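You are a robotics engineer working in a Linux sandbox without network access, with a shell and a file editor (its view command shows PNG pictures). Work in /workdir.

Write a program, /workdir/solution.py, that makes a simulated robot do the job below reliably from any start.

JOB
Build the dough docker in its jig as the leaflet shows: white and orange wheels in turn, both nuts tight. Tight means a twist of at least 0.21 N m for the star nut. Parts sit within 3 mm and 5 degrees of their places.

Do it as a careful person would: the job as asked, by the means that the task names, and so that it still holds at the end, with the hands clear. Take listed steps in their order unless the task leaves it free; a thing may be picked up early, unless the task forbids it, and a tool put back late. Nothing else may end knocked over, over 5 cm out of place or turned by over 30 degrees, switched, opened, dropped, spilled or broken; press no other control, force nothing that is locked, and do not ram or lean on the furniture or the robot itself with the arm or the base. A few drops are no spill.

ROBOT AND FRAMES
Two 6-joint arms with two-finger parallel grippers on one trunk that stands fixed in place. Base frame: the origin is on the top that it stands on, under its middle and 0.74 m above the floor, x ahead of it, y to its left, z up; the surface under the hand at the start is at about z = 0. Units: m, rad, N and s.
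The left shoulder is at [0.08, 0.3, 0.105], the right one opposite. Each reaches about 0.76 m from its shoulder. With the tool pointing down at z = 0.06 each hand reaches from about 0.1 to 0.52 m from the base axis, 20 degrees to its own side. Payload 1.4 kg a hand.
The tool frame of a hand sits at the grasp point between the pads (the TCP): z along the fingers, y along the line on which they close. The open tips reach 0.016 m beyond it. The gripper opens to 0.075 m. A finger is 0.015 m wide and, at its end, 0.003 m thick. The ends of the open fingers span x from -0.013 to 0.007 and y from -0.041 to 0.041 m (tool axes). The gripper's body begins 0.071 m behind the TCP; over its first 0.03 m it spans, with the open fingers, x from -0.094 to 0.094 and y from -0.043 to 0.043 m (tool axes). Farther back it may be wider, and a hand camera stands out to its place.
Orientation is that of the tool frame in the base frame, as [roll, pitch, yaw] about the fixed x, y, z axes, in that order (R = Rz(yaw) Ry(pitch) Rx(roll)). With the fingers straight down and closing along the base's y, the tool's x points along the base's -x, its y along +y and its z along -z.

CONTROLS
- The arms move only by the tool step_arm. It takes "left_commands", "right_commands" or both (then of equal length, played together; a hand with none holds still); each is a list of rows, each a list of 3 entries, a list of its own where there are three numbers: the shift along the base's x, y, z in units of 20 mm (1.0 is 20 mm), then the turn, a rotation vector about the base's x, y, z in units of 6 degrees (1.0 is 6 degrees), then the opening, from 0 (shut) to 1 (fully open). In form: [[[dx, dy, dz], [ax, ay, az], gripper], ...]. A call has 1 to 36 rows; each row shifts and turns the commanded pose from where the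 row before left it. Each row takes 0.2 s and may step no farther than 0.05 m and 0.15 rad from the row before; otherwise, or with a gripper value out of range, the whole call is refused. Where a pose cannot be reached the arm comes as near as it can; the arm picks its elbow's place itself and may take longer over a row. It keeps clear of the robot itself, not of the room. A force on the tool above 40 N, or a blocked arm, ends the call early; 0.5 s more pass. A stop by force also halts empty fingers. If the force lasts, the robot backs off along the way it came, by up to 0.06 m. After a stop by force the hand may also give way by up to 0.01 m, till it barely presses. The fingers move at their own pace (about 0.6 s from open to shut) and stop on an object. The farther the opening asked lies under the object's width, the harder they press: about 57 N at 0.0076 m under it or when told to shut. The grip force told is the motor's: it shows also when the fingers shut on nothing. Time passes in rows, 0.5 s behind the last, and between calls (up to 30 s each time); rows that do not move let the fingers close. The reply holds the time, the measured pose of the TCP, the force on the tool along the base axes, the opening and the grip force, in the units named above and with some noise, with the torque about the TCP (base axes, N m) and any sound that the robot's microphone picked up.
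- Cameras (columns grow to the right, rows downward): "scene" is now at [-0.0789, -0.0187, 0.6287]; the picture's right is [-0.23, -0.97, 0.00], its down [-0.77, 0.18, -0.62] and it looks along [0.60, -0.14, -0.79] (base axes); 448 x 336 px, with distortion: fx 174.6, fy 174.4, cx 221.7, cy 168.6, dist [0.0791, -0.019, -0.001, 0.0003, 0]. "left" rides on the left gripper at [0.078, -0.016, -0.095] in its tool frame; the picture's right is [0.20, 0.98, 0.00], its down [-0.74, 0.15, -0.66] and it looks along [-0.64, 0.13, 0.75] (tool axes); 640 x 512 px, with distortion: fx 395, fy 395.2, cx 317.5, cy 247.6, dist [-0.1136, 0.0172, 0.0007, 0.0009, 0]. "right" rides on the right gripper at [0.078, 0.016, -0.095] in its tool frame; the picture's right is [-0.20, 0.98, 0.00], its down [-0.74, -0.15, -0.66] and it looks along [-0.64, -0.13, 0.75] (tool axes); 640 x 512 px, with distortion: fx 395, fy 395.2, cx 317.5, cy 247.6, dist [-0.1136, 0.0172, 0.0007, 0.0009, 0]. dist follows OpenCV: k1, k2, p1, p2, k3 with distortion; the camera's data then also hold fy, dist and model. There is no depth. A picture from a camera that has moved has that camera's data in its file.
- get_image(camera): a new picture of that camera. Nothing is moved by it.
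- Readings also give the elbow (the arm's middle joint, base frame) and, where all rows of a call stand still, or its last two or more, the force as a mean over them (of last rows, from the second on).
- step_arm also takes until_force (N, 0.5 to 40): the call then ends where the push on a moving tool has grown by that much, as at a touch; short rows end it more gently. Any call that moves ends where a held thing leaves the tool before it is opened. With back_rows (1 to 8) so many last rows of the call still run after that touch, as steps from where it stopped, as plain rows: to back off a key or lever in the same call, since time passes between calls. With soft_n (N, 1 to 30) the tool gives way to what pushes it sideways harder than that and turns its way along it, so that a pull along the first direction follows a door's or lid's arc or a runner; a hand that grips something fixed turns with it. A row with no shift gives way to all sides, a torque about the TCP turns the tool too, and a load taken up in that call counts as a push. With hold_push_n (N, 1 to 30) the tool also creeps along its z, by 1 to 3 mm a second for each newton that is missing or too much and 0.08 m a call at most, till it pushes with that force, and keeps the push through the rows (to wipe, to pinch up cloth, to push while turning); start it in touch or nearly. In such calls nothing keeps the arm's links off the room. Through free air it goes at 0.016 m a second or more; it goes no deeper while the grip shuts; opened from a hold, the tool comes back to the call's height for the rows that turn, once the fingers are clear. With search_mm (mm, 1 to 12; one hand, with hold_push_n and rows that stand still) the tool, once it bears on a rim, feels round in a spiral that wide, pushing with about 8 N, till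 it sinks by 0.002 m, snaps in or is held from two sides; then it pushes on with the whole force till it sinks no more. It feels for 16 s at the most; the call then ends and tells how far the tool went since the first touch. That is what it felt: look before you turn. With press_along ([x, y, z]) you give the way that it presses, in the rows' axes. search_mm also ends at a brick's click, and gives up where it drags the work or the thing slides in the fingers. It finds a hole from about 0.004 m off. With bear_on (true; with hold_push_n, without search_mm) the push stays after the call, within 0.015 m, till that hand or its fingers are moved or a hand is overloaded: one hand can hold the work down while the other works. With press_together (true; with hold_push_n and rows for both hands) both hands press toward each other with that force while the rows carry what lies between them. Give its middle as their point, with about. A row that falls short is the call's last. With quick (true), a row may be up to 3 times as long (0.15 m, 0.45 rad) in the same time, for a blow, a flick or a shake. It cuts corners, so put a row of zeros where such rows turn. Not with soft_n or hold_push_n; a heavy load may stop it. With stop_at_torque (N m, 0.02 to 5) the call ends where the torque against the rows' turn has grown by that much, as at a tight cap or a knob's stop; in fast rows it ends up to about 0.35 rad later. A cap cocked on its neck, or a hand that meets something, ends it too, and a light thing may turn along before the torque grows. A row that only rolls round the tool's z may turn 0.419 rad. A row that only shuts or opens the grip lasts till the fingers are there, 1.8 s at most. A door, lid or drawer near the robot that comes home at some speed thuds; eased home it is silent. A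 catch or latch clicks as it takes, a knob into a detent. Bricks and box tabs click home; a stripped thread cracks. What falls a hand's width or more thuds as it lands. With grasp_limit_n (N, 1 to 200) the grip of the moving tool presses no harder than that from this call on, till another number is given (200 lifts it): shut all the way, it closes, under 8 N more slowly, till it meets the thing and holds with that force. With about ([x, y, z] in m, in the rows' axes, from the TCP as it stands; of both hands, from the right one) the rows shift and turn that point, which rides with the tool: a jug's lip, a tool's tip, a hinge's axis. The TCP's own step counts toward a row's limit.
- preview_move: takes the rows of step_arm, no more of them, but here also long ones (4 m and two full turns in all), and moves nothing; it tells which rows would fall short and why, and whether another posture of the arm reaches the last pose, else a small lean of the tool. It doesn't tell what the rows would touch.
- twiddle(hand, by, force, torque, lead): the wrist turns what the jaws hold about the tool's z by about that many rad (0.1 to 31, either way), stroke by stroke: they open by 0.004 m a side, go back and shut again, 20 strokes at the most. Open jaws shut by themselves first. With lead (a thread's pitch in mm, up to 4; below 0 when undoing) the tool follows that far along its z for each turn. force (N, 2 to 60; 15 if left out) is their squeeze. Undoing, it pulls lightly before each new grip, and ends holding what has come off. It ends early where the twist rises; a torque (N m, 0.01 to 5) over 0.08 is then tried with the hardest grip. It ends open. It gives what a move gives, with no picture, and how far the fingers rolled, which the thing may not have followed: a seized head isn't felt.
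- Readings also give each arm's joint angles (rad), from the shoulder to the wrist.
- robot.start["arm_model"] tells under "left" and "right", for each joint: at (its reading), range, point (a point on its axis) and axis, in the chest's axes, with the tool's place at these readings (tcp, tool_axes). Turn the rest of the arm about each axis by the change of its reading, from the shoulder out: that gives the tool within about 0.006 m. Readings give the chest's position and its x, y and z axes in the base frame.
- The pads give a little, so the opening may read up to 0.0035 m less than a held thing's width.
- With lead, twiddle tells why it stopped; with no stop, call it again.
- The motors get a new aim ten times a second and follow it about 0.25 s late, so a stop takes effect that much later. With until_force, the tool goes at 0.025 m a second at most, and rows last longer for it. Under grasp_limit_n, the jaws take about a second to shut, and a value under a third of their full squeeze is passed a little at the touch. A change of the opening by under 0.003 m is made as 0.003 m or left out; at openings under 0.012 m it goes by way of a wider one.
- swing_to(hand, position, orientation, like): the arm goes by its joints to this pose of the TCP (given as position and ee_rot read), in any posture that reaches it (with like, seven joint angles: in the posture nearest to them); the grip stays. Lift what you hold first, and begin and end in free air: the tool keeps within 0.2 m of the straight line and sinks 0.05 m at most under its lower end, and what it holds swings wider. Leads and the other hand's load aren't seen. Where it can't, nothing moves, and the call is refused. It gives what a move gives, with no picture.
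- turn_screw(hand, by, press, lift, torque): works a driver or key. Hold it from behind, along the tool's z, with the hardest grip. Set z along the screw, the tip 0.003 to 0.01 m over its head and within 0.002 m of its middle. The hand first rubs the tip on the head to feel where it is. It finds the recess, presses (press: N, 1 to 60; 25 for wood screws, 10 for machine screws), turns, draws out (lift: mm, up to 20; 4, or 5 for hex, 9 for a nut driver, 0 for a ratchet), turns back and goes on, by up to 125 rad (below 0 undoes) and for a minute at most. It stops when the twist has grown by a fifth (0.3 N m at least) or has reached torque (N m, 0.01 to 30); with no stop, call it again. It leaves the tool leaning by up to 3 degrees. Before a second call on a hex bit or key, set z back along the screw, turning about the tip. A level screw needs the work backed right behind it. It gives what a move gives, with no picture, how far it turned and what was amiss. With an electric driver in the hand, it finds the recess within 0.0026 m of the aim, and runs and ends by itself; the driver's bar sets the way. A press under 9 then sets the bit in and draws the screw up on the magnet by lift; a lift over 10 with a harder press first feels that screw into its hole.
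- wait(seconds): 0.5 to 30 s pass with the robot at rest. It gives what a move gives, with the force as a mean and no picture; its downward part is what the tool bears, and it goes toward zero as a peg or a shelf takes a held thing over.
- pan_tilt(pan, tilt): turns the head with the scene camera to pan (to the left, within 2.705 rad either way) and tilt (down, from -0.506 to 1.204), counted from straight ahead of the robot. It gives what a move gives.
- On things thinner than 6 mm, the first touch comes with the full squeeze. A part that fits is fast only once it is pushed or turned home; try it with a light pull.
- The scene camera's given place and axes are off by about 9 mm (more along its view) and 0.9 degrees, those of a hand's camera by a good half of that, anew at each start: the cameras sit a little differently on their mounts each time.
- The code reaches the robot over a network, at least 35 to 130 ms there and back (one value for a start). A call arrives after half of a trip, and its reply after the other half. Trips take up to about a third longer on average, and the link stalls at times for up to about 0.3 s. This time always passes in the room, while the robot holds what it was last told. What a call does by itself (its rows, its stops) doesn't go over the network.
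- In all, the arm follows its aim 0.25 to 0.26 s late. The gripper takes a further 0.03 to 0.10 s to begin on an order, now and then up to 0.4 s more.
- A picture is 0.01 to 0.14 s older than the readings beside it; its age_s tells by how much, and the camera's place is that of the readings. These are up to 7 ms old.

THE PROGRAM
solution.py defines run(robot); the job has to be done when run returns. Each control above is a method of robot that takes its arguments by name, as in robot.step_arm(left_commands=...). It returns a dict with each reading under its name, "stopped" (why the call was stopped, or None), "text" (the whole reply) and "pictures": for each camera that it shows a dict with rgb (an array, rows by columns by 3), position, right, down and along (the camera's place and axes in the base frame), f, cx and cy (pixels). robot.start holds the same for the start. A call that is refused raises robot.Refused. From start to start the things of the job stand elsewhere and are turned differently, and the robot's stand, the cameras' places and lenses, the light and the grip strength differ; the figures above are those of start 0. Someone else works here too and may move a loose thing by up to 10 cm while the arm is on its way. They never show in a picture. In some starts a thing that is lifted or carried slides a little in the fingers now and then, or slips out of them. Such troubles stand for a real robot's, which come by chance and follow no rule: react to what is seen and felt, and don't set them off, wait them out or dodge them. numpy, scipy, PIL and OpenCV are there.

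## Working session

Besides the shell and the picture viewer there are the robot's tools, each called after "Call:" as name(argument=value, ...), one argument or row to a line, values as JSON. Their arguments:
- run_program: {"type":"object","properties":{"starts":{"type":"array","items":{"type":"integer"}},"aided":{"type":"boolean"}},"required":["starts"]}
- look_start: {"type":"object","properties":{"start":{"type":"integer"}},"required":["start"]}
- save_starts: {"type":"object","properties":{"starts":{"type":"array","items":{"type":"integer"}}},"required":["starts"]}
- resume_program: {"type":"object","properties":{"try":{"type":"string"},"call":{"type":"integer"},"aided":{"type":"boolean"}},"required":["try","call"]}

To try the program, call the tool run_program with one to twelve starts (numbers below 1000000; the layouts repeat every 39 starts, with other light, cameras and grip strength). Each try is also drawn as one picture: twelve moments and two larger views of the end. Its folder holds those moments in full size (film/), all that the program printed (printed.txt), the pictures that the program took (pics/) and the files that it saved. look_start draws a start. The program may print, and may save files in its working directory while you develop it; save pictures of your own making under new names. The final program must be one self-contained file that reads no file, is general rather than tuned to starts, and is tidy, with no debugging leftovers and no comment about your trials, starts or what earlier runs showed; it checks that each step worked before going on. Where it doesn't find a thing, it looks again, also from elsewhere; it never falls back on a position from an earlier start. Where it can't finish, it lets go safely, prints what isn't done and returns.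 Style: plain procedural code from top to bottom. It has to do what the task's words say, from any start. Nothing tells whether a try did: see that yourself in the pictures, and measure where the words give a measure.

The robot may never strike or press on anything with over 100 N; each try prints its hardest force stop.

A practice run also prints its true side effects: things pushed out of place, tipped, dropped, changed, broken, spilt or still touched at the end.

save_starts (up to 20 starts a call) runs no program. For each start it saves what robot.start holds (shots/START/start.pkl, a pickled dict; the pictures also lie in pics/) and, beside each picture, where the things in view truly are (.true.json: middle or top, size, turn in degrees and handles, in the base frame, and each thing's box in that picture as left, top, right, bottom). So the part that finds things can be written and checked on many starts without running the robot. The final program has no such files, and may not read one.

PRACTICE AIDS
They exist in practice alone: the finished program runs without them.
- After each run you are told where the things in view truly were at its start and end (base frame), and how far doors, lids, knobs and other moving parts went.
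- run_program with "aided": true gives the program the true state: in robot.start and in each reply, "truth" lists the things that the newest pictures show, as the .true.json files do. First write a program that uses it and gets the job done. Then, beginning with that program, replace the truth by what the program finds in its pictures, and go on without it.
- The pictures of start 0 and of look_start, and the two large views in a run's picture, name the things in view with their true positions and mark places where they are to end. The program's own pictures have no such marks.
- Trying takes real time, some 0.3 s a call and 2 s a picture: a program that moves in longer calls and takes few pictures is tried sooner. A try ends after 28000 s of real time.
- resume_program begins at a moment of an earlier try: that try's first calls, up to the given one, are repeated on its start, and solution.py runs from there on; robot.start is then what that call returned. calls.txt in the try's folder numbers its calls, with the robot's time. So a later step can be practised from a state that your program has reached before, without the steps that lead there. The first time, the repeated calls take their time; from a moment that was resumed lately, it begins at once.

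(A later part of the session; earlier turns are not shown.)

```bash
cd /workdir && ls && ls src dev runs | head -120 && wc -l src/*.py
```

```text
__pycache__
dev
pics
runs
shots
solution.py
src
start0
dev:
ba1.py
ba2.py
ba3.py
ba4.py
dims.py
ed.py
gen1.py
h.py
kin.py
lay.py
layouts.pkl
ld.py
lib0.py
lib1.py
m.png
m2.png
meas.py
meas2.py
mk.sh
mont.py
obs3.pkl
old7b.pkl
ov.py
ov0.png
ov1.png
poses.txt
see.sh
t1.py
t10.py
t11.py
t12.py
t13.py
t14.py
t15.py
t16.py
t17.py
t18.py
t19.py
t2.py
t20.py
t21.py
t22.py
t23.py
t24.py
t25.py
t26.py
t27.py
t28.py
t29.py
t3.py
t30.py
t31.py
t32.py
t33.py
t4.py
t5.py
t6.py
t7.py
t8.py
t9.py
tab.py
vis.py
why.py
x_all.py
x_bolt.py
x_bolt2.py
x_cal.py
x_ctl.py
x_fric.py
x_n.py
x_n2.py
x_n3.py
x_prev.py
x_s.py
x_survey.py
zoom.py

runs:
002_start1
004_start3
005_start3
006_start3
007_start3
008_start3
009_start0
009_start33
009_start34
009_start5
010_start33
010_start34
011_start33
012_start33
013_start33
014_start33
015_start33
016_start33
017_start33
018_start33
019_start33
020_start33
021_start33
old7

src:
a_kin.py
b_shapes.py
c_motion.py
d_vision.py
e_calib.py
f_plan.py
g_survey.py
h_grip.py
i_take.py
j_seat.py
k_nut.py
l_run.py
  120 src/a_kin.py
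  122 src/b_shapes.py
  167 src/c_motion.py
  238 src/d_vision.py
   86 src/e_calib.py
  117 src/f_plan.py
  208 src/g_survey.py
  163 src/h_grip.py
  142 src/i_take.py
  155 src/j_seat.py
   73 src/k_nut.py
   72 src/l_run.py
 1663 total
```

```bash
cd /workdir && cat src/a_kin.py src/b_shapes.py src/c_motion.py
```

```text
import numpy as np
import cv2
from scipy.spatial import ConvexHull
from scipy.spatial.transform import Rotation

DEG = np.pi / 180
X, Y, Z = np.eye(3)
HANDS = ("left", "right")

# ---------------------------------------------------------------- kinematics
# Joint angles are counted about +z, +y, +y, +y, +z, +x from the pose in which the upper arm
# stands upright and the tool points ahead. A pose is a 4 x 4 matrix, lengths are in metres.

BASE = {"left": np.array([0.06, 0.3, 0.0]), "right": np.array([0.06, -0.3, 0.0])}
SIGNS = {"left": np.array([-1, 1, 1, 1, 1, -1]), "right": np.array([1, 1, 1, 1, -1, 1])}
AXES = np.array([Z, Y, Y, Y, Z, X])
LINKS = np.array([[0, 0, 0], [0.02, 0, 0.105], [0, 0, 0.264], [0.245, 0, 0.06], [0.074, 0, 0], [0, 0, 0]])
WRIST = np.array([-0.044, 0, -0.1663])
TOOL_AT_ZERO = np.array([-Z, Y, X]).T
LOW = np.array([-2.58, -1.536, -1.535, -1.536, -1.535, -2.059])
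HIGH = np.array([2.58, 2.059, 1.483, 1.536, 1.535, 2.059])
# Found by calibration. Rows: joint offsets, flex, backlash, shift and turn of the camera, the same of the foot.
ERRORS = {hand: np.zeros((5, 6)) for hand in HANDS}


def turn(axis, angle):
    """Rotation matrices about a unit axis, for one angle or an array of them."""
    k = np.cross(np.eye(3), axis)
    angle = np.asarray(angle, float)[..., None, None]
    return np.eye(3) + np.sin(angle) * k + (1 - np.cos(angle)) * (k @ k)


def pose(position=(0, 0, 0), rotation=np.eye(3)):
    position, rotation = np.asarray(position, float), np.asarray(rotation, float)
    out = np.zeros(np.broadcast_shapes(position.shape[:-1], rotation.shape[:-2]) + (4, 4))
    out[..., :3, :3], out[..., :3, 3], out[..., 3, 3] = rotation, position, 1
    return out


def inverse(t):
    back = np.swapaxes(t[..., :3, :3], -1, -2)
    return pose(-(back @ t[..., :3, 3:])[..., 0], back)


def apply(t, points):
    return np.asarray(points, float) @ np.swapaxes(t[..., :3, :3], -1, -2) + t[..., None, :3, 3].reshape(
        t.shape[:-2] + (1,) * (np.ndim(points) > 1) + (3,))


def rotvec(rotation):
    return Rotation.from_matrix(rotation).as_rotvec()


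def rotmat(vector):
    return Rotation.from_rotvec(vector).as_matrix()


def nudged(t, step):
    """A pose shifted and turned in its own axes by the six numbers of `step`."""
    return t @ pose(step[:3], rotmat(step[3:]))


def difference(t, other):
    between = inverse(t) @ other
    return np.concatenate([between[..., :3, 3], rotvec(between[..., :3, :3])], -1)


def foot(hand, as_read):
    """Where an arm stands: truly, or as the robot's readings take it."""
    return pose(BASE[hand]) if as_read else nudged(pose(BASE[hand]), ERRORS[hand][4])


def chain(hand, q, as_read=False):
    """Tool pose, joint places and joint axes for joint angles of shape (..., 6)."""
    q, base = np.asarray(q, float), foot(hand, as_read)
    rotation, place, places, axes = base[:3, :3], base[:3, 3] + np.zeros(q.shape[:-1] + (3,)), [], []
    for i in range(6):
        place = place + rotation @ LINKS[i]
        rotation = rotation @ turn(AXES[i], q[..., i])
        places.append(place)
        axes.append(rotation @ AXES[i])
    rotation = rotation @ TOOL_AT_ZERO
    return pose(place - rotation @ WRIST, rotation), np.stack(places, -2), np.stack(axes, -2)


def forward(hand, q, as_read=False):
    return chain(hand, q, as_read)[0]


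def backward(hand, tool, as_read=False):
    """Joint angles (elbow up) for tool poses; NaN where the arm is too short."""
    tool = inverse(foot(hand, as_read)) @ tool
    wrist = tool[..., :3, 3] + tool[..., :3, :3] @ WRIST
    q1 = np.arctan2(wrist[..., 1], wrist[..., 0])
    m = turn(Z, -q1) @ tool[..., :3, :3] @ TOOL_AT_ZERO.T
    pitch = np.arctan2(-m[..., 2, 0], m[..., 0, 0])
    q5 = np.arcsin(np.clip(m[..., 1, 0], -1, 1))
    q6 = np.arctan2(-m[..., 1, 2], m[..., 1, 1])
    ahead = np.hypot(wrist[..., 0], wrist[..., 1]) - LINKS[1, 0] - LINKS[4, 0] * np.cos(pitch)
    up = wrist[..., 2] - LINKS[1, 2] + LINKS[4, 0] * np.sin(pitch)
    upper, fore = LINKS[2, 2], np.linalg.norm(LINKS[3])
    cosine = (ahead ** 2 + up ** 2 - upper ** 2 - fore ** 2) / (2 * upper * fore)
    bend = np.arccos(np.where(np.abs(cosine) < 1, cosine, np.nan))
    q2 = np.arctan2(ahead, up) - np.arctan2(fore * np.sin(bend), upper + fore * np.cos(bend))
    q3 = bend - np.arctan2(LINKS[3, 0], LINKS[3, 2])
    return np.stack([q1, q2, q3, pitch - q2 - q3, q5, q6], -1)


def joint_margin(hand, q):
    """How far the joints are from their stops and from a straight elbow."""
    motors = q - ERRORS[hand][0]
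    return np.nan_to_num(np.minimum(np.minimum(motors - LOW, HIGH - motors).min(-1), (q[..., 2] + 1.2) / 2), nan=-9)


def read_pose(reply, hand):
    return pose(reply[hand + "_position"], Rotation.from_euler("xyz", reply[hand + "_ee_rot"]).as_matrix())


def read_joints(reply, hand):
    return SIGNS[hand] * (np.delete(reply[hand + "_joint angles"], 2) - [0, 0, np.pi / 2, 0, np.pi / 2, 0])


# ---------------------------------------------------------------- shapes of the things
# A shape is a union of convex solids, each given by its corners in millimetres. It holds their
# planes, points along their edges (for fitting to pictures) and points on their skin.

def box(xs, ys, zs):
    return np.array([(x, y, z) for x in xs for y in ys for z in zs], float)


def lathe(*profile, sides=24):
    """Corners of a round solid about z from (radius, height) pairs."""
    angle = np.arange(sides) * 2 * np.pi / sides
    around = np.c_[np.cos(angle), np.sin(angle), 0 * angle] * (1 + 3.6 / sides ** 2)
    return np.vstack([radius * around + height * Z for radius, height in profile])


def along_x(corners, height):
    return corners[:, [2, 0, 1]] + height * Z


def edge_points(a, b, normal, other_normal, spacing):
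    """Rows of point, direction, both face normals and whether the edge is sharp."""
    length = np.linalg.norm(b - a)
    n = max(1, round(length / spacing))
    return [np.r_[a + (b - a) * (i + 0.5) / n, (b - a) / length, normal, other_normal, abs(normal @ other_normal) < 0.5]
            for i in range(n)]


def shape(*solids, holes=(), spacing=3.0):
    """`holes` are the outlines of openings in faces that look up."""
    planes, edges, skin = [], [], []
    for corners in solids:
        hull = ConvexHull(corners)
        planes.append(np.unique(hull.equations.round(6), axis=0))
        for face, (triangle, neighbours) in enumerate(zip(corners[hull.simplices], hull.neighbors)):
            normal = hull.equations[face, :3]
            for k, other in enumerate(neighbours):
                if other > face and normal @ hull.equations[other, :3] < 0.9999:
                    edges += edge_points(*np.delete(triangle, k, 0), normal, hull.equations[other, :3], spacing)
            n = int(np.ptp(triangle, axis=0).max() / 3) + 1
            i, j = np.tril_indices(n + 1)
            skin.append(np.c_[n - i, i - j, j] @ triangle / n)
    for outline in holes:
        for a, b in zip(outline, np.roll(outline, 1, 0)):
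            edges += edge_points(a, b, Z, Z, 3.0)
    edges, corners = np.array(edges), np.vstack(solids) / 1000
    edges[:, 12] += (edges[:, 6:9] == edges[:, 9:12]).all(1)
    edges[:, :3] /= 1000
    return {"planes": np.vstack(planes) * [1, 1, 1, 0.001], "starts": np.cumsum([0] + [len(p) for p in planes[:-1]]),
            "edges": edges, "skin": thinned(np.vstack([corners, np.vstack(skin) / 1000]), 0.003),
            "solids": [solid / 1000 for solid in solids],
            "middle": (corners.min(0) + corners.max(0)) / 2, "half": np.ptp(corners, axis=0) / 2}


def thinned(points, spacing):
    return points[np.sort(np.unique((points / spacing).round(), axis=0, return_index=True)[1])]


def square(x, z, side):
    return np.array([[-1, -1, 0], [1, -1, 0], [1, 1, 0], [-1, 1, 0]]) * side / 2 + [x, 0, z]


def star(radius, z):
    angle = np.arange(36) * 10 * DEG
    return np.c_[np.cos(angle), np.sin(angle), 0 * angle] * (radius - 0.85 * np.cos(6 * angle))[:, None] + z * Z


def finger_slabs(side, width):
    """One finger in the tool frame, from its tip up."""
    # z, far edge in x, pad and back in y
    levels = [(14.75, -5.2, 0.13, 2.8), (1.1, -17.5, 0.12, 5.3), (-12.4, -29.8, 0.96, 7.6), (-36, -51, 2.36, 17.4),
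              (-60, -85, 5, 25)]
    cuts = [(np.array([(5.7, pad, z), (5.7, back, z), (far, pad, z), (far, pad + 2.8, z)]) + width / 2 * Y) * [1, side, 1]
            for z, far, pad, back in levels]
    return [np.vstack(pair) for pair in zip(cuts, cuts[1:])]


POCKETS = (-0.0585, -0.0035)
SHAPES = {
    "jig": shape(box((-98.5, 98.5), (-48, 48), (0, 17.4)), box((73.2, 88.8), (-19.7, 19.7), (17, 70)),
                 box((73.2, 88.8), (-19.7, -12.5), (69, 89.6)), box((73.2, 88.8), (12.5, 19.7), (69, 89.6)),
                 holes=[square(1000 * x, 17.4, 15.1) for x in POCKETS]
                 + [lathe((3.9, 18.8), sides=10) + [x, y, 0] for x in (-85.7, 85.7) for y in (-36.2, 36.2)], spacing=5),
    "rack": shape(box((-85, 85), (-34, 34), (0, 24)), holes=[square(x, 24, 17.4) for x in (-60, -15)], spacing=5),
    "bolt": shape(box((-7, 7), (-7, 7), (0, 8)), lathe((4, 8), (4, 135.2), sides=16),
                  lathe((3.9, 135.2), (3.9, 149), (3, 150), sides=16), spacing=2),
    "thread": shape(lathe((3.9, 135.2), (3.9, 149), (3, 150), sides=16), holes=[lathe((3, 150), sides=16)], spacing=1.5),
    "side arm": shape(box((-40.8, 40.8), (-11.8, 11.8), (0, 8)),
                      holes=[lathe((4.6, 8), sides=12) + [x, 0, 0] for x in (-27.5, 27.5)]),
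    "wheel": shape(lathe((14.2, 0), (15, 0.8), (15, 21.2), (14.2, 22)),
                   *[along_x(lathe((2.75, 14), (1.35, 27.7), (0.6, 28.5), sides=8), 11) @ turn(Z, i * 36 * DEG).T
                     for i in range(10)], holes=[lathe((5.7, 22), sides=12)]),
    "handle": shape(lathe((8.8, 0), (8.8, 112)), along_x(lathe((6.4, 8), (6.4, 31), sides=16), 56),
                    along_x(lathe((6.4, 29.5), (10.8, 42), (10.8, 115), (7.3, 120.5), sides=16), 56)),
    "nut": shape(np.vstack([star(15.07, 6.5), star(15.07, 14.8), star(13.9, 16)]), lathe((8, 0), (8, 7.5), sides=12),
                 holes=[lathe((3.9, 16), sides=10)]),
}
FINGERS = {side: shape(*finger_slabs(side, 0)) for side in (-1, 1)}
OPEN_JAWS = shape(*finger_slabs(-1, 75)[:3], *finger_slabs(1, 75)[:3], spacing=2)
PALM = shape(box((-94, 10), (-50, 50), (-100, -59)), spacing=8)


def gripper(width):
    """The gripper's shapes with their poses in the tool frame."""
    return [(FINGERS[side], pose(side * width / 2 * Y)) for side in (-1, 1)] + [(PALM, np.eye(4))]


def distance_to(model, points):
    """Signed distance (a slight underestimate near corners) of points given in the shape's frame."""
    heights = points @ model["planes"][:, :3].T + model["planes"][:, 3]
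    return np.maximum.reduceat(heights, model["starts"], -1).min(-1)


def hidden(model, eye, points, margin):
    """Which points the shape, grown by the margin, hides from the eye."""
    at_eye = model["planes"][:, :3] @ eye + model["planes"][:, 3] - margin
    at_point = points @ model["planes"][:, :3].T + model["planes"][:, 3] - margin
    crossing = at_eye / (at_eye - at_point + 1e-12)
    enter = np.where(at_eye > 0, np.where(at_point > 0, 2, crossing), 0)
    leave = np.where((at_eye <= 0) & (at_point > 0), crossing, 1)
    return (np.maximum.reduceat(enter, model["starts"], 1) < np.minimum.reduceat(leave, model["starts"], 1)).any(1)


# ---------------------------------------------------------------- moving the soft arms
# A link stands at motor angle + offset + flex under gravity + backlash. A motor stops short of
# its command by a friction lag, which is learned for both directions and fed forward.

ARM = {hand: {"slack": np.zeros(6), "lag": np.zeros((2, 6)), "grip": 1.0, "held": None} for hand in HANDS}
BACKLASH = np.array([0.15, 0.04, 0.03, 0.05, 0.08, 0.08]) * DEG
FRICTION = np.array([0.46, 0.5, 0.5, 1.2, 0.92, 0.75]) * DEG


def gravity_torque(hand, q):
    tool, places, axes = chain(hand, q)
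    masses = ((0.9, 1, places[..., 2, :]), (0.7, 2, places[..., 3, :]), (0.6, 3, places[..., 4, :]),
              (0.8, 5, apply(tool, [-0.03, 0, -0.1])))
    return sum(9.8 * mass * (np.arange(6) <= last) * np.cross(axes, where[..., None, :] - places)[..., 2]
               for mass, last, where in masses)


def link_errors(hand, q, slack):
    offset, flex, backlash = ERRORS[hand][:3]
    return offset + flex * gravity_torque(hand, q) + (BACKLASH + backlash) * slack


def friction_lag(hand, q, way):
    """How far commands must lead joints that move this way (+1, -1 or 0)."""
    load = gravity_torque(hand, q) * [0, 1, 1, 0, 0, 0] * DEG
    return way * (FRICTION + 0.105 * np.abs(load) + np.where(way > 0, *ARM[hand]["lag"])) + 0.03 * load


def joints(hand):
    """The links' true angles now."""
    arm = ARM[hand]
    return arm["motors"] + link_errors(hand, arm["motors"], arm["slack"])


def tool_pose(hand):
    return forward(hand, joints(hand))


def follow_motors(arm, motors):
    arm["slack"] = np.clip(arm["slack"] - (motors - arm["motors"]) / BACKLASH, -1, 1)
    arm["motors"] = motors


def take_readings(reply):
    for hand, arm in ARM.items():
        motors = backward(hand, read_pose(reply, hand), as_read=True)
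        if not np.abs(motors - read_joints(reply, hand)).max() < DEG:
            motors = read_joints(reply, hand)
        arm.setdefault("motors", motors)
        follow_motors(arm, motors)
        arm["width"] = reply[hand + "_width"]
        arm["reply"] = reply


def reset_command(robot, hand):
    """Makes the commanded pose known again: it is set to where the hand is."""
    reply = ARM[hand]["reply"]
    ARM[hand]["command"] = read_pose(reply, hand)
    take_readings(robot.swing_to(hand=hand, position=reply[hand + "_position"], orientation=reply[hand + "_ee_rot"],
                                 like=reply[hand + "_joint angles"]))


def play(robot, hand, commands):
    """Sends joint commands as rows. False if the robot cut them short."""
    arm, rows = ARM[hand], []
    for goal in forward(hand, np.clip(commands, LOW + 0.002, HIGH - 0.002), as_read=True):
        shift = goal[:3, 3] - arm["command"][:3, 3]
        spin = rotvec(goal[:3, :3] @ arm["command"][:3, :3].T)
        n = int(max(np.linalg.norm(shift) / 0.049, np.linalg.norm(spin) / 0.148)) + 1
        rows += [[(shift / n / 0.02).tolist(), (spin / n / (6 * DEG)).tolist(), float(arm["grip"])]] * n
        arm["command"] = goal
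    for first in range(0, len(rows), 36):
        reply = robot.step_arm(**{hand + "_commands": rows[first:first + 36]})
        if reply["stopped"] or "out of reach" in reply["text"]:
            print("cut short:", reply["stopped"] or reply["text"].split("time_s")[0])
            take_readings(reply)
            reset_command(robot, hand)
            return False
    arm["reply"] = reply
    return True


def follow(robot, hand, path, free=False, boost=0.0):
    """Takes the links through a path of true joint angles, one per row. A move in `free` air teaches the lag."""
    arm = ARM[hand]
    path, start, before = np.atleast_2d(path), joints(hand), arm["motors"]
    way, rest = np.zeros_like(path), start.copy()
    for i, q in enumerate(path):
        moves = np.abs(q - rest) > 0.06 * DEG
        way[i] = np.where(moves, np.sign(q - rest), way[i - 1] if i else 0)
        rest[moves] = q[moves]
    motors = path - link_errors(hand, path - ERRORS[hand][0], np.where(way, -way, arm["slack"]))
    commands = motors + friction_lag(hand, motors, way) + boost * way
    if not play(robot, hand, np.vstack([commands[0] - (path[0] - start), commands, commands[-1]])):
        return False
    for passed in motors[:-2]:
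        follow_motors(arm, passed)
    take_readings(arm["reply"])
    short = (motors[-1] - arm["motors"]) * way[-1] + boost
    moved = (arm["motors"] - before) * way[-1] > 0.3 * DEG
    arm["lag"] += 0.15 * free * moved * np.clip(short, -0.5 * DEG, 0.5 * DEG) * [way[-1] > 0, way[-1] < 0]
    return True


def joint_line(hand, start, goal, speed=0.035):
    """An eased straight line in joint space, with at most `speed` metres a row."""
    tools = forward(hand, np.linspace(start, goal, 9))
    length = max(np.linalg.norm(np.diff(tools[:, :3, 3], axis=0), axis=1).sum(), 0.3 * np.abs(goal - start).max())
    n = int(1.5 * length / speed) + 2
    share = np.linspace(0, 1, n + 1)[1:, None]
    return start + (goal - start) * share ** 2 * (3 - 2 * share)


def straight_line(hand, goal, speed, start=None):
    """Joint angles along a straight line of the tool, with at most `speed` metres a row."""
    start = tool_pose(hand) if start is None else start
    shift, spin = goal[:3, 3] - start[:3, 3], rotvec(goal[:3, :3] @ start[:3, :3].T)
    n = int(max(np.linalg.norm(shift), 0.15 * np.linalg.norm(spin)) / speed) + 1
    share = np.linspace(0, 1, n + 1)[1:, None]
    return backward(hand, pose(start[:3, 3] + share * shift, rotmat(share * spin) @ start[:3, :3]))


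def slide(robot, hand, goal, speed=0.008, free=False):
    path = straight_line(hand, goal, speed)
    return np.isfinite(path).all() and follow(robot, hand, path, free)


def settle(robot, hand, goal, point=(0, 0, 0.012), tolerance=(0.6, 0.6, 0.8), tries=8):
    """Brings a point of the hand to where it is at the goal pose, to within so many millimetres.

    A sticking joint cannot make a tiny step, so each try moves only the joints that help most,
    and a wrist joint takes a run-up.
    """
    weights = np.r_[1000 / np.array(tolerance), [1 / (0.8 * DEG)] * 3]
    boosts = np.zeros((2, 6))
    for attempt in range(tries + 1):
        q = joints(hand)
        tool, places, axes = chain(hand, q)
        here = apply(tool, point)
        miss = weights * np.r_[apply(goal, point) - here, rotvec(goal[:3, :3] @ tool[:3, :3].T)]
        if miss @ miss < 1.5 or attempt == tries:
            return miss @ miss < 6
        slopes = weights[:, None] * np.c_[np.cross(axes, here - places), axes].T
        best = (np.inf, None)
        for choice in range(1, 64):
            used = choice >> np.arange(6) & 1
            step = np.linalg.lstsq(slopes * used, miss, rcond=None)[0] * used
            step[:3] = np.sign(step[:3]) * np.maximum(np.abs(step[:3]), 0.22 * DEG)
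            cost = ((miss - slopes @ step) ** 2).sum() + ((slopes * used * 0.1 * DEG) ** 2).sum()
            best = min(best, (cost, step), key=lambda option: option[0])
        step = best[1]
        run_up = np.sign(step) * (np.abs(step) < 0.35 * DEG) * (np.arange(6) > 2) * 0.6 * DEG
        path = [q + step - run_up] * 3 * int(run_up.any()) + [q + step - run_up / 2, q + step]
        if not follow(robot, hand, path, True, np.where(step > 0, *boosts)):
            return False
        short = (q + step - joints(hand)) * np.sign(step)
        boosts += 0.6 * np.clip(short, -0.3 * DEG, 0.3 * DEG) * [step > 0, step < 0]


def set_grip(robot, hand, width, force=200):
    """Opens the jaws to a width, or shuts them with at most this force."""
    ARM[hand]["grip"] = min(width / 0.075, 1.0)
    rows = {hand + "_commands": [[[0, 0, 0], [0, 0, 0], float(ARM[hand]["grip"])]]}
    take_readings(robot.step_arm(grasp_limit_n=force, **rows))
    return ARM[hand]["width"]
```

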